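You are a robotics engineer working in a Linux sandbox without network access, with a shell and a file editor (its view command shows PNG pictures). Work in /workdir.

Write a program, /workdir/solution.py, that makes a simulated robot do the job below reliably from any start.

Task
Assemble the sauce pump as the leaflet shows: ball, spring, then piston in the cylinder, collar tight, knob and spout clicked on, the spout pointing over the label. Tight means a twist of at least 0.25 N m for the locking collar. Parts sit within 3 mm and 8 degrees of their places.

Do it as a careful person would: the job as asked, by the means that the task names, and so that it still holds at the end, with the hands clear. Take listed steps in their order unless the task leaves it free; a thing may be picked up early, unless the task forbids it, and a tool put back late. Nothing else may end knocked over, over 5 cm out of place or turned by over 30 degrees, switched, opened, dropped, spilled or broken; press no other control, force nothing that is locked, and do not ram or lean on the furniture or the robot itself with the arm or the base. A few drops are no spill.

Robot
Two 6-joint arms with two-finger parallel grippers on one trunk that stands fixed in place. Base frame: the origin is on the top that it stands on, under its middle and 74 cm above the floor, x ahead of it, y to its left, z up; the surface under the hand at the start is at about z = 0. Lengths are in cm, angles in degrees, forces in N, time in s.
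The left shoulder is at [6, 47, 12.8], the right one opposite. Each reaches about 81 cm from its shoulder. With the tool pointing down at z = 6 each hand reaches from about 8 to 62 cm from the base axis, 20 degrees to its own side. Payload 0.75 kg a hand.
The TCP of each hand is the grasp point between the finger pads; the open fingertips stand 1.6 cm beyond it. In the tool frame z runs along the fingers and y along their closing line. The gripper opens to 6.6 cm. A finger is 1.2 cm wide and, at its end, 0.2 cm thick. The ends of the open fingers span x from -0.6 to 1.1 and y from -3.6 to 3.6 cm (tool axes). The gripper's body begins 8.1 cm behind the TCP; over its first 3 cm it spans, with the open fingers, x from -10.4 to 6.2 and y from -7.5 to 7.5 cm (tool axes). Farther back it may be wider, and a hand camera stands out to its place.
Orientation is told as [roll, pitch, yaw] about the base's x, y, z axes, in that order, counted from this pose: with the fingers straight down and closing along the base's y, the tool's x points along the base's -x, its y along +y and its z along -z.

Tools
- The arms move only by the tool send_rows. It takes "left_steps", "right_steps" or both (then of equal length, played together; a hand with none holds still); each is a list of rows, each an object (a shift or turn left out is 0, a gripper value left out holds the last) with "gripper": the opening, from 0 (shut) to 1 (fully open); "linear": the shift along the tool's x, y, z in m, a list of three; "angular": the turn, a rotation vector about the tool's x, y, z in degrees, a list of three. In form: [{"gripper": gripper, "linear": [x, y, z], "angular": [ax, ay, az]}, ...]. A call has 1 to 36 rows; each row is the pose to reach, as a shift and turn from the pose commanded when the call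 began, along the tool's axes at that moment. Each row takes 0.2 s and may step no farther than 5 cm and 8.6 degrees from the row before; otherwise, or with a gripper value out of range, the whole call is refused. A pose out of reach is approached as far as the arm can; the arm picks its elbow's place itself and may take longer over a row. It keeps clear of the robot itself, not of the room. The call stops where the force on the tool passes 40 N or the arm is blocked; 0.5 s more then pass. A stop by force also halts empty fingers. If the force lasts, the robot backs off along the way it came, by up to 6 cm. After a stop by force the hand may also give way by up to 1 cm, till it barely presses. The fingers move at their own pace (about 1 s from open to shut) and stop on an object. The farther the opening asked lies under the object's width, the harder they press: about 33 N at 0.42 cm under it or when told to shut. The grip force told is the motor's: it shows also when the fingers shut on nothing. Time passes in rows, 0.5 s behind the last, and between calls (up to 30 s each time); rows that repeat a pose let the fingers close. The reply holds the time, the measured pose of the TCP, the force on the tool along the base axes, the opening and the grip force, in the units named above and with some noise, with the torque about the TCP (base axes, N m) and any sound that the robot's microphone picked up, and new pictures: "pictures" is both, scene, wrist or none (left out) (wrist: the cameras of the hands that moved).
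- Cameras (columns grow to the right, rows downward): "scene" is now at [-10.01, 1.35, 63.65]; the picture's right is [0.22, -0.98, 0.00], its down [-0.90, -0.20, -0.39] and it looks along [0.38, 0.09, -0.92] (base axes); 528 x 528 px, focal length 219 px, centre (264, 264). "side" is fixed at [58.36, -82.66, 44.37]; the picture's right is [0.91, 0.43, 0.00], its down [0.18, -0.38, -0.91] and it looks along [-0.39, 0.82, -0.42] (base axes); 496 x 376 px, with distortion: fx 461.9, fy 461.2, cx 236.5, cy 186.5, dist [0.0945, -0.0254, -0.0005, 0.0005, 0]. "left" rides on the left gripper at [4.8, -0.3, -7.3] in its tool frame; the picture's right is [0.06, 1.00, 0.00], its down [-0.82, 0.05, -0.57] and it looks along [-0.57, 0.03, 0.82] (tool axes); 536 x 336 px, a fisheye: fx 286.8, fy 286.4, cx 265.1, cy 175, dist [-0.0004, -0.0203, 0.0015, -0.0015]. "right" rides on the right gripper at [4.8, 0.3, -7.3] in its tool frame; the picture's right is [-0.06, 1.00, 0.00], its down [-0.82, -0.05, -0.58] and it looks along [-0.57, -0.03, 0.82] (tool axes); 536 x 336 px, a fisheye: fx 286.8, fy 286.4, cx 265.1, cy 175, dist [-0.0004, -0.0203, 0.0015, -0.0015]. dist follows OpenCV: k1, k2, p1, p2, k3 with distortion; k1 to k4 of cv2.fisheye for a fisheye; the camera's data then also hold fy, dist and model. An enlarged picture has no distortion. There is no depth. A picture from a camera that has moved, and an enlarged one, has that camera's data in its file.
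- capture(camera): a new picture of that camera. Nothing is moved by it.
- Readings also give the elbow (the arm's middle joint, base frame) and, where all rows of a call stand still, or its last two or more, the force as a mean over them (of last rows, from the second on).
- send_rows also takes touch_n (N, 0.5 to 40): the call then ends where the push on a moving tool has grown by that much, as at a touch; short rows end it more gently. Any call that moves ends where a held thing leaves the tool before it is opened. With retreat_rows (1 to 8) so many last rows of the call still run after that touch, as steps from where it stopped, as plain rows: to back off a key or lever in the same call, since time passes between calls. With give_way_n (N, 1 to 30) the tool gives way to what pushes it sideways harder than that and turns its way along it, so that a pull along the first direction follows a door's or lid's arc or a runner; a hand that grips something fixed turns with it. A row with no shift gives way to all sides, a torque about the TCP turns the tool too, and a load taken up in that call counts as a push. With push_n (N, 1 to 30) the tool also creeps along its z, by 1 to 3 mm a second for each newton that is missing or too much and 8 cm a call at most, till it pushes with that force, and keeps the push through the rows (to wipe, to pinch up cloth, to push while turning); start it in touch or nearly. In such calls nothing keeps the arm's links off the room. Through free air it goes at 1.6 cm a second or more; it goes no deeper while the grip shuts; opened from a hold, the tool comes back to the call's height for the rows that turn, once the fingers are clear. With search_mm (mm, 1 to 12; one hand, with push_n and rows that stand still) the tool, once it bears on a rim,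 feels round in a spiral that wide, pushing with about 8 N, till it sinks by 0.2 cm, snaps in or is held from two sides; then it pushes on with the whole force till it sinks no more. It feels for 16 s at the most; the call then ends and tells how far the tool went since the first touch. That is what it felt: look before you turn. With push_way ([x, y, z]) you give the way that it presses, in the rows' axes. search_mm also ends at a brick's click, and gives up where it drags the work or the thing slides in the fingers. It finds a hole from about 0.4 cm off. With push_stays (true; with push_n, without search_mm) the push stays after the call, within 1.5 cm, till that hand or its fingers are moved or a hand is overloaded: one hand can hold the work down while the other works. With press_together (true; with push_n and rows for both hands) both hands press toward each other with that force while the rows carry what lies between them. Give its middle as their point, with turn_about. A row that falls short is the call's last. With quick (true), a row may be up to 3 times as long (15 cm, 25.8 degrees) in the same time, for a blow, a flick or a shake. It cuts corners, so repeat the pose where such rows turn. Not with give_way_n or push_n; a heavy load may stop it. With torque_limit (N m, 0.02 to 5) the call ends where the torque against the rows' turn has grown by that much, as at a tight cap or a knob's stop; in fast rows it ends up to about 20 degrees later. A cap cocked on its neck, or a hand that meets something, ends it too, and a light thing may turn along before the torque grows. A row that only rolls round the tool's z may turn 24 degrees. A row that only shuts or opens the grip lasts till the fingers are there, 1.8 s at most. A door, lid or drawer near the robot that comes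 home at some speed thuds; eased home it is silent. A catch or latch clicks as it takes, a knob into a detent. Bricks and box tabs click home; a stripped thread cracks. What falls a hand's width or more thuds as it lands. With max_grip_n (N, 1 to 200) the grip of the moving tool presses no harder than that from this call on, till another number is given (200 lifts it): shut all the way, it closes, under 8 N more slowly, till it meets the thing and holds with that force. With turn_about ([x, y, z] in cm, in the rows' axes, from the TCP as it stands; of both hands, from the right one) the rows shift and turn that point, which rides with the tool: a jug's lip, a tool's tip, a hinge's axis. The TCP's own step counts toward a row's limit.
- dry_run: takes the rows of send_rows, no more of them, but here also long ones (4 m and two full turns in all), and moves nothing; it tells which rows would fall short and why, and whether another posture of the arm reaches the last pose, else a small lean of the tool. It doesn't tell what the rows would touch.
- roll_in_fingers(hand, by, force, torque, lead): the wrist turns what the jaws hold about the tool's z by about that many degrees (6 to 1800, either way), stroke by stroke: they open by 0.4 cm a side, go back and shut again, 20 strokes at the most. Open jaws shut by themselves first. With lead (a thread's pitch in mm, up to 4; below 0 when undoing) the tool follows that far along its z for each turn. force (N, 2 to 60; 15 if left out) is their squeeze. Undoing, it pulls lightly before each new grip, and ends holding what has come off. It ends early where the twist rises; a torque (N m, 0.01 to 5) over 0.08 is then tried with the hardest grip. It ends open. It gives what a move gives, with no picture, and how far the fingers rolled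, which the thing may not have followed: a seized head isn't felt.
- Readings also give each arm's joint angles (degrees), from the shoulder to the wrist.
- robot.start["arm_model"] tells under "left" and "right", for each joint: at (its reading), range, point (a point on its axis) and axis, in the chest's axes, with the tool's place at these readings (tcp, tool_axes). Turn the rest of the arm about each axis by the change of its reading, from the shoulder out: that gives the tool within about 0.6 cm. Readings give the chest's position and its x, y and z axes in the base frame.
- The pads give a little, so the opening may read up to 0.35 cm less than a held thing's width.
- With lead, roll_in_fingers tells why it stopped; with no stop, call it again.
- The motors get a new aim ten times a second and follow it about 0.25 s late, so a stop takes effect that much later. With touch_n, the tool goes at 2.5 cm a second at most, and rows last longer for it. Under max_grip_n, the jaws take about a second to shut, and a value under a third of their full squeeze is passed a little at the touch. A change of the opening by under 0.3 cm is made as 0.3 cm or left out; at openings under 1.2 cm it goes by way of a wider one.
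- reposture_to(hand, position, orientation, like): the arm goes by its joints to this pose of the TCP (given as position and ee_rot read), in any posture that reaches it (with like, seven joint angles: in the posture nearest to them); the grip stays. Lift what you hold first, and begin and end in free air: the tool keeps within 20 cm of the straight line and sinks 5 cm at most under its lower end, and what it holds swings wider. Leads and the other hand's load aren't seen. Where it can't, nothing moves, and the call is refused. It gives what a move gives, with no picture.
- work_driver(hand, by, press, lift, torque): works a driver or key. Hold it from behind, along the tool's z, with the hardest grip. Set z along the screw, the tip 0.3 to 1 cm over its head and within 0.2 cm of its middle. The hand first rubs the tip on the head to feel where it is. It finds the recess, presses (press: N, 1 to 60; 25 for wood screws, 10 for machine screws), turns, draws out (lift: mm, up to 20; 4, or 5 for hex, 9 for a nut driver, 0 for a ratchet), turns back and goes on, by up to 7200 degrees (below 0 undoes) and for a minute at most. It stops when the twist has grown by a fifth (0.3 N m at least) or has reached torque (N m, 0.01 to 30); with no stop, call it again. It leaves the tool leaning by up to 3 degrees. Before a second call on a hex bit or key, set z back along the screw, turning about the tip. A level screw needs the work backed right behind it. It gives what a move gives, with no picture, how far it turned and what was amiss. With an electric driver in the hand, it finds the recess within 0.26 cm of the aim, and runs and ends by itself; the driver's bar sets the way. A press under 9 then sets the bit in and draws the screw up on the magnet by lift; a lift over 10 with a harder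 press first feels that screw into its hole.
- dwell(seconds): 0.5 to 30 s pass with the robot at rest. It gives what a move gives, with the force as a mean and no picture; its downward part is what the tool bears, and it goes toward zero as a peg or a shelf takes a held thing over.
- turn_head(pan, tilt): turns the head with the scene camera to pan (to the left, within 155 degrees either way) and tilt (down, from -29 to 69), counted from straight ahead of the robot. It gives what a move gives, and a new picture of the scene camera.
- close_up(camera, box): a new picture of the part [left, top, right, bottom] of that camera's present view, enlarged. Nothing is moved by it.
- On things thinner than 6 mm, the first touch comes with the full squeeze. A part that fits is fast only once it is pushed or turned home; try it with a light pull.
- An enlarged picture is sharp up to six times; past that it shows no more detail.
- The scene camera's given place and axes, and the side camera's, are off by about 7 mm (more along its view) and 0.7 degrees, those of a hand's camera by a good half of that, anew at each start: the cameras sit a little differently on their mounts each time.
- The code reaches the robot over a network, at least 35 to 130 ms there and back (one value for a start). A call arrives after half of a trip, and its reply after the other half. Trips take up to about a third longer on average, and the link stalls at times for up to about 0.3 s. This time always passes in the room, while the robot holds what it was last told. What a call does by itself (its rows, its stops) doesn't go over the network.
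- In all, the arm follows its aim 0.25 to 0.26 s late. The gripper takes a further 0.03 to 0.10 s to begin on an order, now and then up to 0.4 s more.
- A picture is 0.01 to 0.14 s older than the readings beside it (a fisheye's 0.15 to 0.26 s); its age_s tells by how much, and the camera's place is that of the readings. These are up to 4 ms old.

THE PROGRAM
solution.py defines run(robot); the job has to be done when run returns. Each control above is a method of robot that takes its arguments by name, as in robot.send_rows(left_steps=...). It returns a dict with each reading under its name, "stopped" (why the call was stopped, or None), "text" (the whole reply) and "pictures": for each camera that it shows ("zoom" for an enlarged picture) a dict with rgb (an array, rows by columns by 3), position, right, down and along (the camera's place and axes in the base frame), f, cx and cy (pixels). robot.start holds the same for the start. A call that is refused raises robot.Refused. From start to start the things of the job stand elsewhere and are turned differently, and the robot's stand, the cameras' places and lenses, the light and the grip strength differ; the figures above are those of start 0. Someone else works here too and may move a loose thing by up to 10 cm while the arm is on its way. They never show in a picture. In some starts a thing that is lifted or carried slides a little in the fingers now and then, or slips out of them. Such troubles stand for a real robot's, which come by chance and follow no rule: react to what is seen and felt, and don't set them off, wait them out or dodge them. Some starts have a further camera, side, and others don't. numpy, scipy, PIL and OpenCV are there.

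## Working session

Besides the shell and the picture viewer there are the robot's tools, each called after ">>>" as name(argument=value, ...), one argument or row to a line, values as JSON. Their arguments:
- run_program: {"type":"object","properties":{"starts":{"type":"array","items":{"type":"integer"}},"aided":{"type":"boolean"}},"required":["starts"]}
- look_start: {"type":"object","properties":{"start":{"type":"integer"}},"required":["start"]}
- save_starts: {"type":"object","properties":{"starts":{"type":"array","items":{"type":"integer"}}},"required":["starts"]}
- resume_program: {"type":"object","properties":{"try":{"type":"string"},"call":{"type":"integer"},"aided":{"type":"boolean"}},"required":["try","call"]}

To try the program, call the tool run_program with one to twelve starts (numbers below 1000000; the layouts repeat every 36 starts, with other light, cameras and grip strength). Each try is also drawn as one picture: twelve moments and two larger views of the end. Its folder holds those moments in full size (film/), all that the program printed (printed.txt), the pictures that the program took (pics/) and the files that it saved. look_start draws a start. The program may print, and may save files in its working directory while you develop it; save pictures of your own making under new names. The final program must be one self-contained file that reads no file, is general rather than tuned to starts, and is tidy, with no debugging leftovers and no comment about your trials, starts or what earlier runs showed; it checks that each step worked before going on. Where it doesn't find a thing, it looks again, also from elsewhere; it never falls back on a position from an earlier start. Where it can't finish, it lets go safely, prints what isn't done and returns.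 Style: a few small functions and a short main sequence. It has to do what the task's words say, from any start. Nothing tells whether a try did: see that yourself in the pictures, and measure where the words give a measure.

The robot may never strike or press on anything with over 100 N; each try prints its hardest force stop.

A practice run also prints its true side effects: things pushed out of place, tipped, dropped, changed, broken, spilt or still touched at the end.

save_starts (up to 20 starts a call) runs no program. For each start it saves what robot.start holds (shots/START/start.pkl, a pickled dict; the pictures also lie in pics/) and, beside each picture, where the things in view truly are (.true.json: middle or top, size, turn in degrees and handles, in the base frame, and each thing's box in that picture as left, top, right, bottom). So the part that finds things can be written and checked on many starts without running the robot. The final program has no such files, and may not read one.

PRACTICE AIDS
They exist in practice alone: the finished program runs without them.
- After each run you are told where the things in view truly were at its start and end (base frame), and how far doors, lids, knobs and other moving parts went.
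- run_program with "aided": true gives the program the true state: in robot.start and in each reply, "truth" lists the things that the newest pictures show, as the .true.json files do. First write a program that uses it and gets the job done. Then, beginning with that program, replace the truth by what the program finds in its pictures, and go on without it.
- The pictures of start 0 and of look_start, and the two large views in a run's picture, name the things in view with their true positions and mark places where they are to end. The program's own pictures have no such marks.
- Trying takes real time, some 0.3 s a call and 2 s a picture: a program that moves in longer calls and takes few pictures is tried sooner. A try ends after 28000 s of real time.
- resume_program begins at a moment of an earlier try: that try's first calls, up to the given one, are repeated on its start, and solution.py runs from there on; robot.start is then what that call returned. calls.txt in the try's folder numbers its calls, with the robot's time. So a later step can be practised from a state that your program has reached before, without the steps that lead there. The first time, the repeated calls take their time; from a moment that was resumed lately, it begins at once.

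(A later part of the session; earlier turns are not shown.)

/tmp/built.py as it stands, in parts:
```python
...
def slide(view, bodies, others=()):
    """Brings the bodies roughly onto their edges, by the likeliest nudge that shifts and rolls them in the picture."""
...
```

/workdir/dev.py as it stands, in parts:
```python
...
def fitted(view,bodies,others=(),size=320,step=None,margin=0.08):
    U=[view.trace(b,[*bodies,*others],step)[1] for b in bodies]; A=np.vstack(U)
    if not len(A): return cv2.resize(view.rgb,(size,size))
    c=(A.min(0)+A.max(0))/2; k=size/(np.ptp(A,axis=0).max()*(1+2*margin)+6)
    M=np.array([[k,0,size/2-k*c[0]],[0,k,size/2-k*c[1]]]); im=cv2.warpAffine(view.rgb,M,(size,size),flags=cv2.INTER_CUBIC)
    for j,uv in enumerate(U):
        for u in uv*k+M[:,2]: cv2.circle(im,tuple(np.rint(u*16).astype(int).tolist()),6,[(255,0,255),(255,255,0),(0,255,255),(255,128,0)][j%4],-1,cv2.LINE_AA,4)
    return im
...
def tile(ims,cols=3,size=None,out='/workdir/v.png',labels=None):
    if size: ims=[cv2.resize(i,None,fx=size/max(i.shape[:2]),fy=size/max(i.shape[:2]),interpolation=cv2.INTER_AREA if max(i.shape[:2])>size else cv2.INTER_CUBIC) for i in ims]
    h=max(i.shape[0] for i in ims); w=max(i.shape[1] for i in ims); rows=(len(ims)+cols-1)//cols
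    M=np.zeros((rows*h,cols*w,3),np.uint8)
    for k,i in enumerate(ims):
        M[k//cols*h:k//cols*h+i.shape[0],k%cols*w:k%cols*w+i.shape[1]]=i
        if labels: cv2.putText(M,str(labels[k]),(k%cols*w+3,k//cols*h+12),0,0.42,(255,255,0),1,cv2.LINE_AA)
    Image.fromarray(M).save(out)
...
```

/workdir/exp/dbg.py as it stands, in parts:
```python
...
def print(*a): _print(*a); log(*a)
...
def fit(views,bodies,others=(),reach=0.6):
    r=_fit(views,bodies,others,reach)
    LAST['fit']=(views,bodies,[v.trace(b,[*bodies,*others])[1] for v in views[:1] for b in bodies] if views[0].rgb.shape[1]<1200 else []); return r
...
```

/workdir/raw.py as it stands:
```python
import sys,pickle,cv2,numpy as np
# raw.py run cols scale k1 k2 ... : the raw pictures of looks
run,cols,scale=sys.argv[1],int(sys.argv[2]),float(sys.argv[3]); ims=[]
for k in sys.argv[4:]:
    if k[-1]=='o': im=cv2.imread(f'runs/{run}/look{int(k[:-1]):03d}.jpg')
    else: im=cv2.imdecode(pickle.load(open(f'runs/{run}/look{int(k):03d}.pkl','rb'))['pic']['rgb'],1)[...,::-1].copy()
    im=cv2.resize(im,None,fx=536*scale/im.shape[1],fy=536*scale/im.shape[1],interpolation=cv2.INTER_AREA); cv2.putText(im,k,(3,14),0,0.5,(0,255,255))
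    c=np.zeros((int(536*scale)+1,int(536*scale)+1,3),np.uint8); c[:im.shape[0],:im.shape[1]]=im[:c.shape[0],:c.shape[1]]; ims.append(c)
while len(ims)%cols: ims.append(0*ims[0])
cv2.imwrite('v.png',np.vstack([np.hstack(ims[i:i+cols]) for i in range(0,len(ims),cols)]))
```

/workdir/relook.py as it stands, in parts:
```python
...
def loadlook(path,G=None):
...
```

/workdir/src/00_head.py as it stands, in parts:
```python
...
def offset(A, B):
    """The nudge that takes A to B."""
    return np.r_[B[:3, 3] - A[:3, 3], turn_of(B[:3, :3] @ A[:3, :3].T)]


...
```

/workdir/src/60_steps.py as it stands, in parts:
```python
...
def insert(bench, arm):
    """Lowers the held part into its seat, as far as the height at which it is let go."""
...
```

```bash
cd /workdir; grep -v "^    #.*\(travel\|\.move\|\.lower\)" runs/033_start6/log.txt | cut -c1-230 | grep -v "close_on . ok" | tail -n +4
```

```text
 look2 #15 look_into l ok hand[-0.05  0.    0.07 -0.04  0.   -0.01] cylinder:0.66/173[-0.12  0.17  0.03]t0/0
  look_into ball False [-0.12 -0.08 25.42] [16, 61, 79]
  pick ball right seat cost 6.1 w1.6 lean 0 [ 52.  23. 101.   0.  55.  -9.]
    #18 r grip {'max_grip_n': 200} moved[-0.32  0.   -0.06  0.09  0.11 -0.3 ] z25.61 F[1.2, 0.2, -2.5] Mz-0.01 w3.25
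    #34 r grip {'max_grip_n': 15} moved[-0.02  0.12  0.08  0.13 -0.19 -0.1 ] z4.01 F[5.0, 6.9, 0.9] Mz0.02 w1.46
 look5 #39 insert r ok hand[ 0.08  0.1   0.22  0.29 -0.   -0.03] cylinder:0.70/222[-0.13  0.32  0.02]t0/0 lid:0.75/90[-0.19  0.39  0.01]t0/0 ball:0.82/60[-0.05  0.38  0.49]t26/25
 look6 #44 insert r ok hand[ 0.05 -0.05 -0.39 -0.58  0.11  0.02] ball:0.78/62[-0.09  0.26  0.11]t24/25 cylinder:0.68/110[-0.17  0.22  0.06]t0/0 lid:0.96/8[-0.24  0.31  0.04]t0/0
    #48 r grip {'max_grip_n': 200} moved[-0.01 -0.02 -0.01 -0.02  0.09  0.04] z16.19 F[-3.7, -10.1, -4.6] Mz-0.04 w3.15
 look7 #52 look_into r ok hand[-0.06  0.15  0.09  0.33  0.04 -0.03] cylinder:0.66/169[-0.11  0.02  0.06]t0/0
  look_into ball True [ 0.39  0.07 24.87] [128, 31, 101]
== put_in_ball True call 52 pics 8 clock 423.8 cpu 5 ball[24.0, 11.4, 4.0]y-150.0t103
EMPTY TEST
 look8 #61 look_into l ok hand[-0.07 -0.11  0.24 -0.37 -0.03  0.01] cylinder:0.68/173[-0.14  0.05  0.05]t0/0
 look9 #64 look_into l ok hand[-0.05 -0.01  0.01 -0.05  0.04  0.01] cylinder:0.69/173[-0.12  0.12  0.05]t0/0
 look10 #67 look_into l ok hand[-0.05  0.    0.02 -0.02  0.01 -0.  ] cylinder:0.68/173[-0.12  0.12  0.04]t0/0
  look_into spring False [ 0.03  0.03 24.93] [127, 30, 102]
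  pick spring right seat cost 6.2 w2.0 lean 30 [  58.    0.  135.   22.   69. -150.]
    #70 r grip {'max_grip_n': 200} moved[-0.33 -0.01 -0.07  0.09  0.18 -0.2 ] z25.59 F[1.9, 0.5, -2.0] Mz-0.06 w3.76
    #86 r grip {'max_grip_n': 10} moved[-0.09 -0.03 -0.12  0.06  0.13  0.05] z4.72 F[2.3, 0.0, 4.0] Mz0.1 w1.98
 look13 #92 insert r ok hand[ 0.    0.1  -0.19 -0.16  0.2  -0.07] cylinder:0.69/158[-0.07  0.21  0.04]t0/0 lid:0.81/102[-0.11  0.27  0.03]t0/0 stand:0.85/11[-0.08  0.26 -0.04]t0/0 spring:0.53/153[-0.15  0.47  0.03]t3/1
 look14 #97 insert r ok hand[ 0.03  0.06  0.   -0.08 -0.02  0.02] spring:0.50/150[-0.2   0.72 -0.  ]t1/2 cylinder:0.69/156[-0.07  0.27  0.04]t0/0 lid:0.98/44[-0.12  0.36  0.03]t0/0
    #112 r grip {'max_grip_n': 200} moved[ 0.16 -0.09 -0.01 -0.17 -0.19 -0.01] z15.57 F[1.3, 2.8, -2.5] Mz-0.07 w3.76
 look15 #116 look_into r ok hand[ 0.06  0.27  0.07  0.46 -0.34 -0.11] cylinder:0.70/173[0.12 0.11 0.04]t0/0
  look_into spring True [ 0.37 -0.22 25.15] [95, 91, 97]
== put_in_spring True call 116 pics 16 clock 530.8 cpu 8 spring[23.8, 11.3, 7.6]y-56.0t0
  pick piston right seat cost 2.6 w0.98 lean 30 [ 49.  20. 104. -36.  48.  86.]
    #117 r grip {'max_grip_n': 200} moved[ 0.   -0.04  0.02 -0.07  0.24 -0.25] z19.04 F[-6.3, -15.2, -4.1] Mz-0.02 w3.36
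    #130 r grip {'max_grip_n': 200} moved[ 0.01 -0.04 -0.05 -0.24  0.16  0.35] z7.40 F[-0.3, 2.1, 6.8] Mz-0.17 w0.86
 look18 #135 insert r ok hand[ 0.12  0.09 -0.2  -0.3  -0.   -0.14] cylinder:0.68/141[0.05 0.15 0.04]t1/0 lid:0.82/174[-0.1   0.2   0.04]t0/0 stand:0.79/38[-0.23  0.19 -0.04]t0/0 piston:0.81/200[-0.05  0.12 -0.04]t1/1
 look19 #143 insert r ok hand[-0.02  0.08 -0.08 -0.12  0.06  0.04] piston:0.80/198[0.01 0.14 0.1 ]t1/1 cylinder:0.74/146[0.06 0.21 0.03]t1/0 lid:0.90/68[-0.07  0.25  0.04]t0/0
    #161 r grip {'max_grip_n': 200} moved[ 0.02 -0.03 -0.14 -0.1  -0.01 -0.1 ] z17.36 F[8.1, 18.9, 4.2] Mz0.07 w3.36
 look20 #164 inspect r ok hand[ 0.12  0.12  0.1   0.21 -0.26  0.01] piston:0.80/104[-0.02  0.14  0.11]t1/0 cylinder:0.73/204[0.   0.16 0.03]t0/0 lid:0.95/48[-0.    0.27  0.04]t0/0
  inspect piston [-0.05  0.02  0.  ] -14.5 piston[23.9, 11.4, 13.9]y-156.0t0
== put_in_piston True call 164 pics 21 clock 589.2 cpu 12 piston[23.9, 11.4, 13.9]y-156.0t0
  pick collar left seat cost 1.6 w5.0 lean 0 [-48.  -0. 135.   2.  46. -22.]
    #165 l grip {'max_grip_n': 200} moved[-0.31  0.06  0.25  0.45 -0.35  0.2 ] z26.05 F[0.3, 1.5, 0.7] Mz-0.03 w6.57
    #180 l grip {'max_grip_n': 200} moved[ 0.    0.04 -0.05  0.05  0.08  0.  ] z2.16 F[-3.7, 0.5, 6.2] Mz-0.03 w4.86
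 look23 #186 insert l ok hand[ 0.07  0.14  0.12  0.03 -0.22  0.02] piston:0.71/148[-0.08  0.17  0.03]t0/0 cylinder:0.73/183[-0.04  0.1   0.02]t0/0 lid:0.88/106[-0.05  0.13  0.03]t0/0 collar:0.70/291[-0.07  0.24  0.07]t0/0
 look24 #192 insert l ok hand[ 0.03  0.02 -0.14  0.15  0.03 -0.01] collar:0.73/291[ 0.02  0.2  -0.  ]t0/0 cylinder:0.51/39[0.03 0.13 0.04]t0/0 lid:0.77/76[0.   0.17 0.04]t0/0
    #212 l grip {'max_grip_n': 200} moved[-0.02 -0.03 -0.05 -0.09  0.04  0.1 ] z14.21 F[1.1, -1.1, 4.4] Mz-0.02 w6.57
 look25 #216 inspect l ok hand[ 0.08 -0.01  0.02 -0.06 -0.11 -0.02] collar:0.69/277[ 0.01 -0.02 -0.1 ]t0/0 lid:0.75/93[ 0.06 -0.01  0.04]t0/0
  inspect collar [-0.02  0.06  0.8 ] -119.0 collar[23.9, 11.4, 13.6]y-29.0t0
== put_in_collar True call 216 pics 26 clock 663.5 cpu 16 collar[23.9, 11.4, 13.6]y-29.0t0
    #217 l grip {'max_grip_n': 200} moved[-0.07  0.   -0.09  0.17  0.12 -0.  ] z26.99 F[-0.9, 2.7, 1.6] Mz-0.07 w6.57
    #228 l grip {'max_grip_n': 15} moved[-0.05 -0.02 -0.11 -0.06  0.27  0.01] z14.34 F[-0.1, 1.2, 6.5] Mz0.02 w4.85
    #229 l roll {'torque_limit': 0.3} moved[  -0.      0.05   -0.08   -0.15   -0.1  -109.04] z14.26 F[0.2, 0.9, 3.4] Mz0.08 w4.85
    #230 l roll {'torque_limit': 0.3} moved[   0.07   -0.05   -0.05   -0.28   -0.02 -110.26] z14.21 F[1.0, -3.3, 9.4] Mz0.1 w4.85
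    #231 l grip {'max_grip_n': 200} moved[-0.03  0.01 -0.05 -0.04  0.07 -0.6 ] z14.16 F[0.7, -0.4, 3.3] Mz-0.02 w6.35
    #232 l roll {} moved[  -0.08    0.01   -0.17   -0.42    0.19 -140.69] z13.98 F[-1.7, 4.2, -0.6] Mz0.02 w6.35
    #233 l grip {'max_grip_n': 15} moved[ 0.05  0.04 -0.01  0.01  0.02  0.6 ] z13.97 F[0.1, -0.5, 4.5] Mz-0.01 w4.86
    #234 l roll {'torque_limit': 0.3} moved[  -0.     -0.03   -0.04   -0.4     0.36 -109.14] z13.93 F[0.1, 0.7, 3.2] Mz0.08 w4.86
    #235 l roll {'torque_limit': 0.3} moved[  -0.01    0.01   -0.08   -0.37    0.5  -110.15] z13.85 F[1.6, -1.5, 4.1] Mz0.1 w4.86
    #236 l grip {'max_grip_n': 200} moved[-0.01 -0.01 -0.02  0.09  0.01 -0.5 ] z13.83 F[-1.9, 1.1, 0.9] Mz0.0 w6.25
    #237 l roll {} moved[  -0.06    0.04   -0.13   -0.59    0.86 -141.29] z13.70 F[-1.2, 3.2, -0.4] Mz-0.05 w6.25
    #238 l grip {'max_grip_n': 15} moved[ 0.06 -0.07 -0.03 -0.13  0.    0.9 ] z13.67 F[-3.1, 4.0, -1.0] Mz-0.03 w4.92
    #239 l roll {'torque_limit': 0.3} moved[   0.07    0.05   -0.05   -0.37    0.35 -109.54] z13.62 F[1.2, -2.4, 3.9] Mz0.06 w4.92
    #240 l roll {'torque_limit': 0.3} moved[  -0.02   -0.05   -0.05   -0.43    0.54 -110.15] z13.57 F[0.6, -1.7, 1.8] Mz0.02 w4.92
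    #241 l grip {'max_grip_n': 200} moved[-0.    0.04 -0.02  0.03 -0.1  -0.2 ] z13.55 F[0.8, 1.2, 1.4] Mz0.02 w6.33
    #242 l roll {} moved[  -0.06   -0.05   -0.03   -0.64    0.51 -140.6 ] z13.52 F[2.1, -3.9, 2.8] Mz0.01 w6.33
    #243 l grip {'max_grip_n': 15} moved[-0.02  0.03 -0.    0.14  0.04  0.3 ] z13.52 F[-1.7, 3.0, 0.2] Mz0.0 w4.92
    #244 l roll {'torque_limit': 0.3} moved[   0.04   -0.01   -0.09   -0.49    0.36 -109.24] z13.43 F[1.6, -4.4, 4.1] Mz0.06 w4.92
    #245 l roll {'torque_limit': 0.3} moved[  -0.02    0.03   -0.04   -0.3     0.63 -109.95] z13.39 F[0.0, -0.4, 0.8] Mz0.1 w4.9
    #246 l grip {'max_grip_n': 200} moved[-0.09 -0.05  0.   -0.09  0.26 -0.7 ] z13.39 F[0.2, -1.5, 2.4] Mz0.04 w6.31
    #247 l roll {} moved[   0.05    0.     -0.03   -1.      0.57 -140.59] z13.36 F[-0.1, -0.9, 2.2] Mz-0.09 w6.31
    #248 l grip {'max_grip_n': 15} moved[ 0.05  0.03 -0.01  0.04 -0.11  0.9 ] z13.35 F[-0.2, 0.9, -0.4] Mz0.0 w4.85
    #249 l roll {'torque_limit': 0.3} moved[   0.05   -0.01   -0.01   -0.4     0.48 -109.54] z13.34 F[1.7, -3.4, 4.9] Mz0.09 w4.85
    #250 l roll {'torque_limit': 0.3} moved[   0.01   -0.02   -0.04   -0.24    0.49 -109.75] z13.30 F[1.6, -1.3, 2.3] Mz0.03 w4.85
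    #251 l grip {'max_grip_n': 200} moved[-0.03 -0.   -0.01 -0.03  0.08 -0.5 ] z13.29 F[-0.6, 1.2, 1.0] Mz0.02 w6.35
    #252 l roll {} moved[  -0.06    0.04   -0.1    -0.63    0.69 -141.19] z13.19 F[2.6, -3.2, 2.3] Mz-0.01 w6.35
    #253 l grip {'max_grip_n': 15} moved[ 0.04 -0.01 -0.01 -0.05 -0.06  0.6 ] z13.18 F[-0.5, 1.7, 0.5] Mz-0.03 w4.86
    #254 l roll {'torque_limit': 0.3} moved[  -0.      0.06   -0.01   -0.37    0.48 -109.44] z13.17 F[1.2, -2.5, 3.6] Mz0.1 w4.86
    #255 l roll {'torque_limit': 0.3} moved[   0.05   -0.05   -0.07   -0.52    0.7  -109.65] z13.10 F[-0.8, 2.7, 0.2] Mz0.08 w4.86
    #256 l grip {'max_grip_n': 200} moved[-0.1  -0.05 -0.01 -0.16  0.13 -0.8 ] z13.09 F[-0.9, -1.4, 3.4] Mz0.0 w6.25
    #257 l roll {} moved[   0.04    0.02   -0.04   -0.86    0.37 -140.19] z13.05 F[2.2, -4.4, 3.5] Mz0.0 w6.25
    #258 l grip {'max_grip_n': 15} moved[-0.05  0.01 -0.01  0.11  0.17  0.2 ] z13.04 F[-2.6, 4.1, -0.8] Mz0.01 w4.92
    #259 l roll {'torque_limit': 0.3} moved[   0.07    0.08   -0.1    -0.51    0.49 -109.14] z12.94 F[-0.1, 2.7, 1.2] Mz0.05 w4.92
   ! 260 send_rows {'stopped': 'stopped in row 7 (left hand): the torque grew by the amount asked'}
    #260 l roll {'torque_limit': 0.3} moved[  0.63   0.4   -0.03   0.48   0.34 -55.67] z12.91 F[-0.5, 0.8, 0.7] Mz-0.13 w4.69
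    #261 l roll {} moved[  0.53   0.34   0.03   0.5   -0.14 -15.78] z12.94 F[5.0, 0.0, 2.1] Mz0.37 w4.37
    #262 l grip {'max_grip_n': 200} moved[-0.41 -0.26 -0.01 -0.39  0.46 -1.69] z12.93 F[1.4, -2.8, 1.3] Mz0.03 w6.55
 look28 #265 inspect l ok hand[ 0.07  0.13 -0.06  0.57  0.17  0.15] collar:0.62/278[-0.03  0.22 -0.03]t1/0 lid:0.85/61[-0.05  0.27  0.04]t0/0
  inspect collar [-0.02  0.05  0.  ] -0.4 collar[23.9, 11.1, 12.8]y-43.0t0
== tighten True call 265 pics 29 clock 758.0 cpu 18
  pick knob left seat cost 0.6 w4.0 lean 0 [-34.  18. 113.   1.  51.  -9.]
    #266 l grip {'max_grip_n': 200} moved[-0.1   0.14  0.25 -0.4  -0.15  0.04] z26.44 F[0.5, -3.4, -2.9] Mz0.05 w5.97
    #276 l grip {'max_grip_n': 200} moved[-0.02  0.05 -0.07  0.13  0.05  0.1 ] z2.47 F[-3.8, 1.3, 2.9] Mz-0.02 w3.82
 look31 #281 insert l ok hand[ 0.12  0.04  0.06 -0.01 -0.08 -0.05] piston:0.71/100[-0.13  0.    0.03]t0/0 lid:0.80/81[-0.11  0.05  0.04]t0/0 stand:0.97/11[-0.19  0.01 -0.04]t0/0 knob:0.91/194[-0.15  0.04  0.01]t0/0
 look32 #287 insert l ok hand[ 0.09 -0.02 -0.06  0.13  0.1  -0.05] knob:0.91/194[-0.12 -0.   -0.04]t0/0 lid:0.88/51[-0.12  0.07  0.04]t0/0 stand:0.93/13[-0.17  0.04 -0.03]t0/0
    #296 l press {'push_n': 4} moved[-0.03 -0.   -0.05  0.    0.    0.  ] z19.23 F[0.6, 0.0, 7.1] Mz0.03 w3.82
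   ! 297 send_rows {'heard': 'snap'}
    #297 l press {'push_n': 10} moved[ 0.02 -0.08 -0.16 -0.46 -0.22 -0.07] z19.07 F[3.7, -6.3, 19.0] Mz0.04 w3.82
    #298 l press {'push_n': 1} moved[-0.05  0.08  0.05  0.45  0.21 -0.02] z19.12 F[-1.5, 4.0, 1.3] Mz0.03 w3.82
    #299 l grip {'max_grip_n': 200} moved[ 0.02 -0.03 -0.09  0.22 -0.22 -0.01] z19.03 F[-2.2, 5.9, 0.3] Mz-0.03 w6.02
 look33 #302 inspect l ok hand[ 0.11 -0.01 -0.05  0.04 -0.12  0.01] knob:0.89/202[-0.11  0.08 -0.01]t0/0 piston:0.58/13[-0.11  0.08  0.04]t0/0 lid:0.80/56[-0.15  0.02  0.05]t0/0
  inspect knob [-0.   -0.01  0.  ] -147.7 knob[23.9, 11.2, 18.1]y-56.0t0
== put_in_knob True call 302 pics 34 clock 806.6 cpu 21 knob[23.9, 11.2, 18.1]y-56.0t0
  pick spout right hand cost 14.4 w1.88 lean 13 [37. 33. 92.  2. 68.  0.]
    #303 r grip {'max_grip_n': 200} moved[-0.4   0.04  0.19 -0.2  -0.3  -0.1 ] z25.73 F[0.4, 0.8, 0.0] Mz-0.03 w3.36
    #318 r grip {'max_grip_n': 200} moved[-0.25  0.23 -0.11  0.57  0.19  0.07] z1.85 F[3.4, 5.6, 10.9] Mz-0.07 w1.77
 look36 #322 hand_over r ok hand[-0.08  0.06  0.03  0.   -0.    0.  ] spout:0.58/215[-0.11 -0.01 -0.13]t49/52
    #323 l grip {'max_grip_n': 200} moved[-0.25  0.06  0.    0.04 -0.22  0.3 ] z25.66 F[6.5, 2.7, 3.7] Mz-0.02 w2.81
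    #336 l grip {'max_grip_n': 200} moved[ 0.15 -0.03 -0.03  0.08 -0.31  0.01] z30.26 F[-3.5, 9.0, -0.4] Mz-0.02 w1.01
    #337 r grip {'max_grip_n': 200} moved[ 0.28  0.09 -0.04  0.22  0.06 -0.4 ] z27.65 F[-6.2, -6.5, -3.0] Mz-0.13 w3.25
 look39 #345 insert l ok hand[ 0.06 -0.03  0.02  0.11  0.17 -0.02] lid:0.86/118[-0.19  0.02  0.04]t0/0 spout:0.60/148[-0.44 -0.63 -0.22]t5/3
 look40 #351 insert l ok hand[ 0.09 -0.08 -0.01  0.07  0.08 -0.01] spout:0.63/146[-0.39 -0.62 -0.1 ]t0/6 lid:0.82/43[-0.22  0.02  0.04]t0/0
    #358 l press {'push_n': 4} moved[ 0.01 -0.16 -0.56 -0.32 -0.01  0.04] z16.59 F[-0.7, 1.5, 4.9] Mz0.04 w0.99
   ! 359 send_rows {'heard': 'snap'}
    #359 l press {'push_n': 10} moved[-0.1  -0.29 -0.18 -1.11 -0.17 -0.02] z16.42 F[3.6, -11.2, 18.0] Mz0.03 w0.99
    #360 l press {'push_n': 1} moved[-0.14  0.03  0.02  0.69  0.19 -0.26] z16.44 F[-1.2, -8.9, 6.9] Mz-0.03 w0.99
    #361 l grip {'max_grip_n': 200} moved[ 0.37  0.36 -0.24  1.01 -0.44  0.2 ] z16.20 F[-1.5, 0.9, 1.9] Mz0.01 w2.79
 look41 #364 inspect l ok hand[ 0.09 -0.17  0.18 -0.58 -0.11 -0.13] spout:0.74/183[-0.18 -0.12 -0.17]t1/0 lid:0.91/76[-0.2  -0.2   0.03]t0/0 stand:0.68/4[-0.14  0.07 -0.04]t0/0
  inspect spout [ 0.01 -0.02  0.  ] 1.5 spout[20.3, 4.0, 13.5]y-26.0t0
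== put_in_spout True call 364 pics 42 clock 908.3 cpu 25 spout[20.3, 4.0, 13.5]y-26.0t0
== rest True call 367 pics 42 clock 918.4 cpu 25
The pump is assembled.
```

View /workdir/runs/033_start6/film.png

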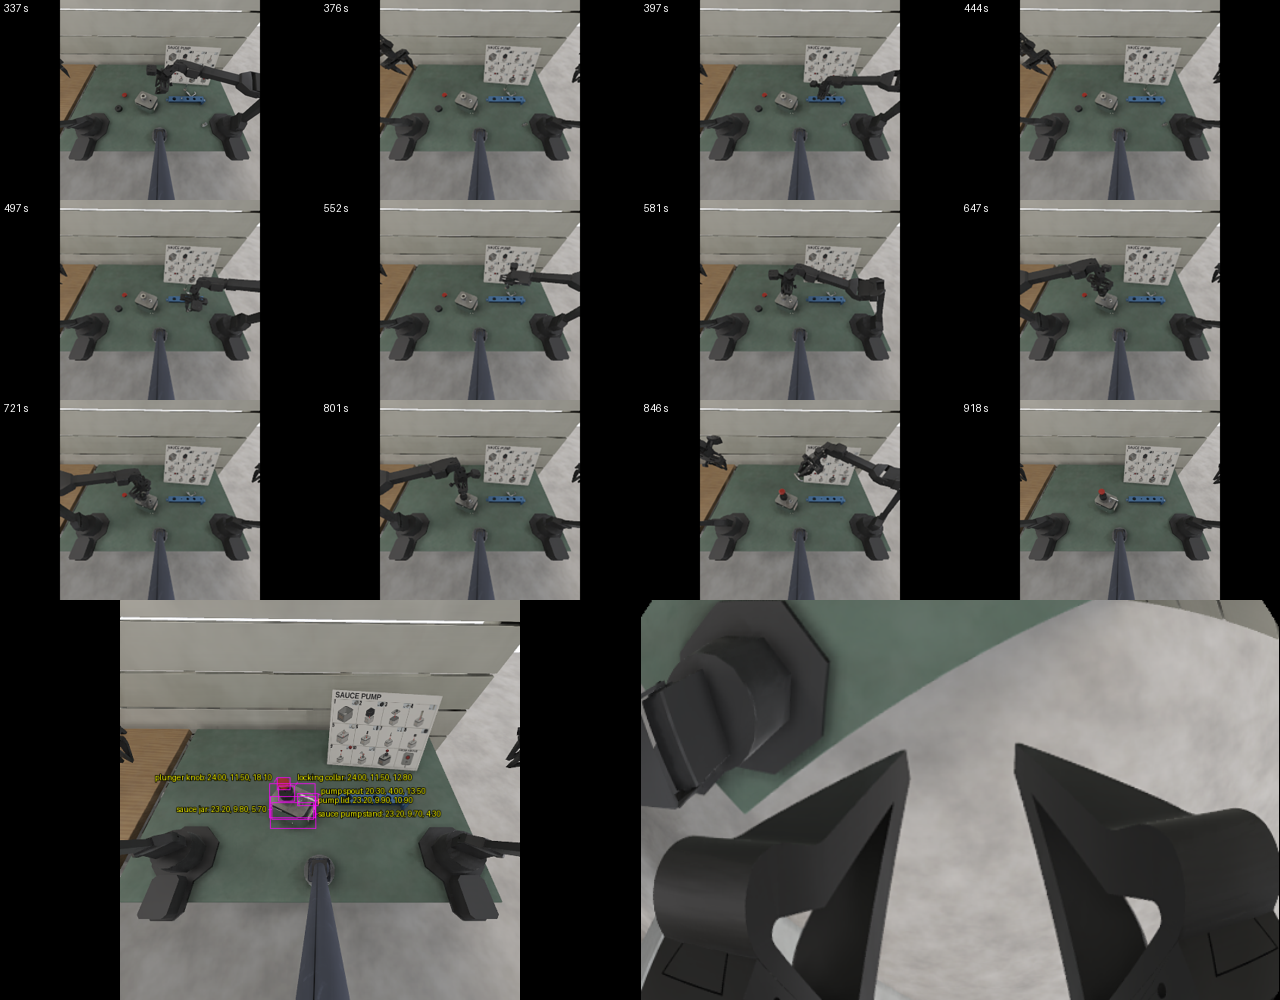

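```bash
cd /workdir; python3 raw.py 033_start6 3 0.85 12o 13o 14o 38o 39o 40o; awk '/look14 /{f=1} f{print} /look15 /{exit}' runs/033_start6/log.txt | cut -c1-130 | head -12;  awk '/look36 /{f=1} f{print} /look41 /{exit}' runs/033_start6/log.txt | cut -c1-150; python3 bl.py runs/033_start6/joints.pkl
```

```text
 look14 #97 insert r ok hand[ 0.03  0.06  0.   -0.08 -0.02  0.02] spring:0.50/150[-0.2   0.72 -0.  ]t1/2 cylinder:0.69/156[-0.07  
    #98 r insert.move rows1 miss[ 0.01 -0.21 -0.06 -0.19 -0.04 -0.05] p[24.04 10.83 19.11] F[-5.1, -13.7, -5.0] w1.98
    #99 r insert.move rows1 miss[-0.11 -0.04  0.14  0.1   0.09  0.2 ] p[23.92 10.99 19.31] F[-8.1, -20.4, -6.1] w1.98
    #100 r insert.move rows1 miss[-0.06 -0.02  0.16  0.11  0.    0.25] p[23.97 11.01 19.33] F[-6.2, -15.6, -4.5] w1.98
    #101 r insert.lower rows1 miss[ 0.01  0.05  0.01  0.    0.06 -0.2 ] p[24.04 11.08 18.99] F[0.7, 3.3, 4.9] w1.98
    #102 r insert.lower rows1 miss[ 0.01 -0.02 -0.14 -0.2   0.12 -0.33] p[24.04 11.01 18.5 ] F[5.8, 13.3, 1.0] w1.98
    #103 r insert.lower rows1 miss[-0.07  0.06  0.11  0.1   0.17  0.18] p[23.96 11.09 18.26] F[9.0, 22.3, 3.5] w1.98
    #104 r insert.lower rows1 miss[-0.06  0.07 -0.2   0.25 -0.07  0.04] p[23.97 11.11 17.72] F[8.6, 21.9, 3.2] w1.98
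    #105 r insert.lower rows1 miss[-0.   -0.03  0.08  0.12 -0.07  0.06] p[23.97 11.08 17.45] F[6.9, 17.3, 3.1] w1.98
    #106 r insert.lower rows1 miss[ 0.02  0.02  0.08  0.13 -0.15  0.  ] p[23.98 11.1  17.18] F[9.0, 19.7, 3.7] w1.98
    #107 r insert.lower rows1 miss[-0.    0.04  0.07  0.02 -0.08  0.05] p[23.98 11.14 16.9 ] F[7.2, 19.1, 3.5] w1.98
    #108 r insert.lower rows1 miss[-0.01 -0.03 -0.03  0.11  0.02  0.12] p[23.97 11.11 16.52] F[7.1, 19.7, 3.5] w1.98
 look36 #322 hand_over r ok hand[-0.08  0.06  0.03  0.   -0.    0.  ] spout:0.58/215[-0.11 -0.01 -0.13]t49/52
    #323 l grip {'max_grip_n': 200} moved[-0.25  0.06  0.    0.04 -0.22  0.3 ] z25.66 F[6.5, 2.7, 3.7] Mz-0.02 w2.81
    #324 l travel.travel rows14 miss[ 0.06 -0.05  0.07  0.5   0.02  0.29] p[36.59 48.12 26.86] F[-6.4, 1.1, -4.3] w2.81
    #325 l travel.travel rows14 miss[-0.11  0.05 -0.15  0.75  0.14 -0.64] p[39.29 33.32 28.73] F[-7.5, 4.3, -5.6] w2.81
    #326 l travel.travel rows14 miss[ 0.11  0.06 -0.09  0.55 -0.46 -0.29] p[33.98 16.59 31.72] F[-5.2, 7.7, -5.2] w2.81
    #327 l travel.travel rows9 miss[ 0.1   0.   -0.1   0.3  -0.54  0.16] p[25.5   7.14 33.97] F[-2.3, 9.4, -5.7] w2.81
 look37 #328 close_on l ok hand[ 0.14 -0.12 -0.07  0.51 -0.19  0.11] spout:0.80/147[-0.52  0.    0.14]t52/52 hand:0.82/42
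    #329 l close_on.move rows2 miss[ 0.01  0.19 -0.08  0.24 -0.35 -0.2 ] p[26.3   5.64 31.93] F[-1.1, -0.8, 5.2] w2.81
    #330 l close_on.move rows1 miss[ 0.01  0.06 -0.28  0.38 -0.02 -0.21] p[26.29  5.52 31.72] F[-2.1, 9.5, -5.3] w2.81
 look38 #331 close_on l ok hand[-0.01 -0.19  0.13 -0.05 -0.02 -0.1 ] spout:0.79/145[-0.41  0.13  0.15]t52/52 hand:0.83/44
    #332 l close_on.move rows1 miss[-0.08  0.1  -0.05  0.14  0.15  0.02] p[26.84  4.88 31.21] F[-5.0, 8.3, -4.1] w2.81
    #333 l close_on.move rows1 miss[-0.03 -0.04 -0.03 -0.03  0.04 -0.05] p[27.21  4.2  30.74] F[-4.2, 8.2, -3.6] w2.81
    #334 l close_on.move rows1 miss[ 0.01 -0.05 -0.05 -0.04  0.04 -0.03] p[27.45  3.85 30.41] F[-5.3, 8.9, -4.5] w2.81
    #335 l close_on.move rows1 miss[-0.01  0.05  0.01 -0.04  0.04 -0.03] p[27.55  3.74 30.29] F[-5.9, 9.5, -3.5] w2.81
    #336 l grip {'max_grip_n': 200} moved[ 0.15 -0.03 -0.03  0.08 -0.31  0.01] z30.26 F[-3.5, 9.0, -0.4] Mz-0.02 w1.01
    #337 r grip {'max_grip_n': 200} moved[ 0.28  0.09 -0.04  0.22  0.06 -0.4 ] z27.65 F[-6.2, -6.5, -3.0] Mz-0.13 w3.25
    #338 r let_go.move rows4 miss[-0.02 -0.01 -0.15  0.    0.1   0.07] p[32.37 -3.67 30.03] F[0.2, 0.9, -6.2] w3.25
    #339 r park.travel rows14 miss[-0.03 -0.19  0.26  0.89  0.65 -0.25] p[ 39.75 -19.91  28.65] F[12.2, 6.0, 3.4] w3.25
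    #340 r park.travel rows14 miss[-0.14 -0.4   0.18  0.74  0.25 -0.27] p[ 39.9  -37.21  27.06] F[13.4, 2.0, 4.4] w3.25
    #341 r park.travel rows14 miss[-0.02 -0.25  0.14  0.56 -0.01  0.01] p[ 33.27 -51.8   25.96] F[11.3, -2.4, 4.5] w3.25
    #342 r park.travel rows7 miss[-0.25 -0.11  0.08  0.41 -0.07 -0.3 ] p[ 27.57 -57.15  25.57] F[8.6, -3.3, 4.4] w3.25
    #343 l travel.travel rows14 miss[-0.04 -0.06  0.05 -0.17  0.26 -0.01] p[25.18  2.98 24.02] F[-4.7, 12.0, -1.0] w0.99
    #344 l travel.travel rows14 miss[-0.06 -0.22 -0.01  0.18  0.22  0.16] p[21.18  4.13 19.96] F[-4.4, 13.7, -0.5] w0.99
 look39 #345 insert l ok hand[ 0.06 -0.03  0.02  0.11  0.17 -0.02] lid:0.86/118[-0.19  0.02  0.04]t0/0 spout:0.60/148[-0.44 -0.63 -0.22]t5/3
    #346 l insert.move rows3 miss[-0.11 -0.05 -0.11 -0.03  0.09 -0.13] p[21.5   7.18 19.84] F[4.6, -14.1, 3.0] w0.99
    #347 l insert.move rows1 miss[ 0.07  0.04  0.05 -0.23  0.14 -0.  ] p[21.68  7.27 19.46] F[5.5, -12.6, 1.6] w0.99
    #348 l insert.lower rows1 miss[ 0.08  0.09 -0.08 -0.04 -0.24 -0.06] p[21.69  7.32 19.03] F[1.8, -1.9, 5.2] w0.99
    #349 l insert.lower rows1 miss[ 0.03  0.01 -0.02 -0.14 -0.21 -0.04] p[21.64  7.25 18.66] F[1.0, -0.6, 4.1] w0.99
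    #350 l insert.lower rows1 miss[-0.09 -0.04 -0.14  0.19  0.12  0.35] p[21.52  7.19 18.27] F[0.4, 0.0, 2.8] w0.99
 look40 #351 insert l ok hand[ 0.09 -0.08 -0.01  0.07  0.08 -0.01] spout:0.63/146[-0.39 -0.62 -0.1 ]t0/6 lid:0.82/43[-0.22  0.02  0.04]t0/0
    #352 l insert.move rows1 miss[-0.09  0.1  -0.06  0.42  0.27  0.04] p[21.49  7.33 17.93] F[7.0, -14.5, 1.9] w0.99
    #353 l insert.move rows1 miss[-0.04  0.1  -0.06  0.26 -0.2  -0.02] p[21.54  7.33 17.93] F[5.0, -9.6, -0.2] w0.99
    #354 l insert.move rows1 miss[-0.12 -0.09 -0.04 -0.37  0.1  -0.11] p[21.47  7.14 17.96] F[-2.6, 5.8, 0.8] w0.99
    #355 l insert.lower rows1 miss[ 0.03 -0.12  0.17 -0.47 -0.19 -0.08] p[21.61  7.12 17.78] F[-0.1, -1.6, 4.0] w0.99
    #356 l insert.lower rows1 miss[ 0.01 -0.11  0.2  -0.53 -0.06  0.03] p[21.59  7.13 17.63] F[1.6, -3.8, 7.5] w0.99
    #357 l insert.lower rows1 miss[-0.06  0.12 -0.13  0.06  0.16  0.01] p[21.52  7.35 17.15] F[-0.1, -3.0, 4.5] w0.99
    #358 l press {'push_n': 4} moved[ 0.01 -0.16 -0.56 -0.32 -0.01  0.04] z16.59 F[-0.7, 1.5, 4.9] Mz0.04 w0.99
   ! 359 send_rows {'heard': 'snap'}
    #359 l press {'push_n': 10} moved[-0.1  -0.29 -0.18 -1.11 -0.17 -0.02] z16.42 F[3.6, -11.2, 18.0] Mz0.03 w0.99
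    #360 l press {'push_n': 1} moved[-0.14  0.03  0.02  0.69  0.19 -0.26] z16.44 F[-1.2, -8.9, 6.9] Mz-0.03 w0.99
    #361 l grip {'max_grip_n': 200} moved[ 0.37  0.36 -0.24  1.01 -0.44  0.2 ] z16.20 F[-1.5, 0.9, 1.9] Mz0.01 w2.79
    #362 l let_go.move rows4 miss[-0.02  0.03 -0.18  0.1   0.15 -0.07] p[21.74  7.72 21.  ] F[-1.6, -1.4, -5.6] w2.79
    #363 l travel.travel rows14 miss[-0.02  0.19  0.15 -0.05  0.18  0.47] p[20.36 11.82 26.72] F[-2.0, 2.8, -0.7] w2.79
 look41 #364 inspect l ok hand[ 0.09 -0.17  0.18 -0.58 -0.11 -0.13] spout:0.74/183[-0.18 -0.12 -0.17]t1/0 lid:0.91/76[-0.2  -0.2   0.03]t0/0 stand:0.6
0 [0.35 0.01 0.48] rms 0.078 rho0 0.09 rho.5 0.078 old 0.091 172
1 [0.72 1.55 0.38] rms 0.149 rho0 0.172 rho.5 0.154 old 0.217 172
2 [0.55 0.37 0.31] rms 0.243 rho0 0.268 rho.5 0.248 old 0.266 172
3 [0.2  0.01 0.24] rms 0.141 rho0 0.15 rho.5 0.138 old 0.141 172
4 [0.35 0.15 0.44] rms 0.218 rho0 0.243 rho.5 0.217 old 0.222 172
5 [0.29 0.1  0.56] rms 0.177 rho0 0.197 rho.5 0.177 old 0.19 172
```

View /workdir/v.png

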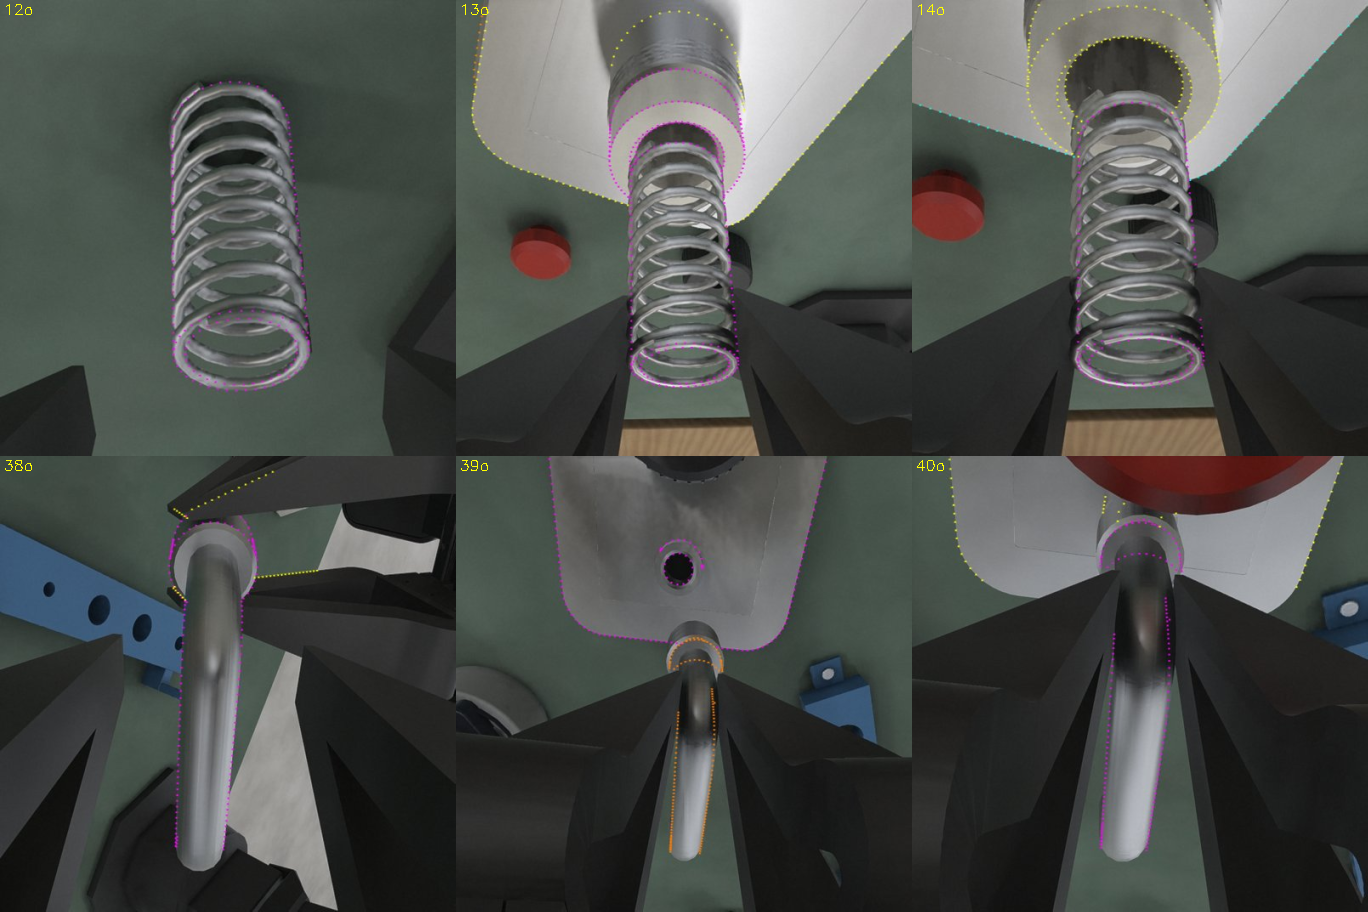

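```bash
cd /workdir; cat relook.py; cat dev.py | head -30
```

```text
from dev import *
import dev
def loadlook(path,G=None):
    G=G or vars(dev)
    d=pickle.load(open(path,'rb')); pre=d['pre']; pic=dict(d['pic']); pic['rgb']=cv2.imdecode(pic['rgb'],1)
    B=G['Body']; hands={n:B('hand',G['fingers'](w),T.copy(),step=0.15) for n,(T,w) in pre['hands'].items()}
    things={n:B(n,G['MODELS'][n],T.copy(),sp,step=st) for n,(T,sp,par,st) in pre['things'].items()}
    lu={**things,**hands,None:None}
    for n,(T,sp,par,st) in pre['things'].items(): things[n].parent=lu[par]
    hand=hands[d['arm']]; hand.spread=d['doubt']
    view=G['View'](pic,hand,d['local']); groups=[[things[n] for n in g] for g in d['groups']]
    bodies=[b for g in groups for b in g]; P=np.vstack([b.corners() for b in bodies])
    others=[hand]+[t for t in things.values() if t.gap(P).min()<10]
    return view,groups,bodies,others,d
def redo(path,G=None,jit=None):
    G=G or vars(dev)
    view,groups,bodies,others,d=loadlook(path,G)
    if jit is not None: view.mount.T=nudged(view.mount.T,np.linalg.cholesky(view.mount.spread)@jit)
    for g in groups: G['slide'](view,g,others)
    G['fit']([view],bodies,others)
    return view,bodies,others,d
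import glob,pickle,json,sys,os
def load(extra=''):
    src=''.join(open(f).read() for f in sorted(glob.glob('/workdir/src/[0-9]*.py')))
    open('/tmp/built.py','w').write(src)
    g={}; exec(compile(src,'/tmp/built.py','exec'),g); return g
globals().update({k:v for k,v in load().items() if not k.startswith('__')})
from PIL import Image
NAMES={'sauce pump stand':'stand','sauce jar':'jar','pump lid':'lid','pump cylinder':'cylinder','valve ball':'ball','pump spring':'spring','pump piston':'piston','locking collar':'collar','plunger knob':'knob','pump spout':'spout','leaflet':'leaflet'}
def camT(pic):
    R=np.column_stack([pic['right'],pic['down'],pic['along']]); u,s,vt=np.linalg.svd(R)
    return frame(pic['position'],u@vt)
def fitted(view,bodies,others=(),size=320,step=None,margin=0.08):
    U=[view.trace(b,[*bodies,*others],step)[1] for b in bodies]; A=np.vstack(U)
    if not len(A): return cv2.resize(view.rgb,(size,size))
    c=(A.min(0)+A.max(0))/2; k=size/(np.ptp(A,axis=0).max()*(1+2*margin)+6)
    M=np.array([[k,0,size/2-k*c[0]],[0,k,size/2-k*c[1]]]); im=cv2.warpAffine(view.rgb,M,(size,size),flags=cv2.INTER_CUBIC)
    for j,uv in enumerate(U):
        for u in uv*k+M[:,2]: cv2.circle(im,tuple(np.rint(u*16).astype(int).tolist()),6,[(255,0,255),(255,255,0),(0,255,255),(255,128,0)][j%4],-1,cv2.LINE_AA,4)
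    return im
def overlay(view,bodies,others=(),scale=1,crop=False,step=None):
    im=cv2.resize(view.rgb,None,fx=scale,fy=scale,interpolation=cv2.INTER_CUBIC); U=[]
    for b in bodies:
        P,uv,n=view.trace(b,[*bodies,*others],step); U.append(uv)
        for u in (uv+0.5)*scale-0.5: cv2.circle(im,tuple(np.rint(u*16).astype(int).tolist()),12,(255,0,255),-1,cv2.LINE_AA,4)
    if crop and len(np.vstack(U)):
        U=np.vstack(U); a=np.maximum((U.min(0)-12)*scale,0).astype(int); b=((U.max(0)+12)*scale).astype(int); im=im[a[1]:b[1],a[0]:b[0]]
    return im
def tile(ims,cols=3,size=None,out='/workdir/v.png',labels=None):
    if size: ims=[cv2.resize(i,None,fx=size/max(i.shape[:2]),fy=size/max(i.shape[:2]),interpolation=cv2.INTER_AREA if max(i.shape[:2])>size else cv2.INTER_CUBIC) for i in ims]
    h=max(i.shape[0] for i in ims); w=max(i.shape[1] for i in ims); rows=(len(ims)+cols-1)//cols
```

```bash
cd /workdir; sed -i 's/for n,(T,w) in pre/for n,(T,w,_) in pre/' relook.py; cat > /tmp/r.py <<'E'
import sys; sys.path.insert(0,'/workdir')
from relook import *
np.set_printoptions(precision=2,suppress=True,linewidth=200)
ims=[]
for k in (39,40,13):
    view,groups,bodies,others,d=loadlook(f'runs/033_start6/look{k:03d}.pkl')
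    b=[x for x in bodies if x.parent is view.mount][0]
    if k==39: print(d['truth']['spout'])
    ims.append(fitted(view,[b],others,440)); T0=b.T
    for g in groups: slide(view,g,others)
    ims.append(fitted(view,[b],others,440)); print(offset(T0,b.T))
    fit([view],bodies,others); ims.append(fitted(view,[b],others,440)); print(offset(T0,b.T),b.match)
tile(ims,3)
E
python3 /tmp/r.py
```

```text
{'name': 'pump spout', 'centre': [20.1, 1.6, 17.0], 'size': [1.9, 7.7, 6.5], 'yaw': -27.0, 'tilt': 3, 'foot_top_z': [13.7, 20.3]}
[-0.06 -0.1   0.02  0.84 -1.36  0.64]
[-0.2  -0.19 -0.1   3.59 -0.85 -1.42] 0.5203548763830622
[ 0. -0.  0.  0. -0.  0.]
[-0.01 -0.06 -0.04 -1.27  0.6  -0.29] 0.5940067602353631
[-0.   -0.01 -0.   -1.02 -0.03  0.01]
[-0.07 -0.03 -0.17 -2.94 -0.14 -0.07] 0.5201031347633622
```

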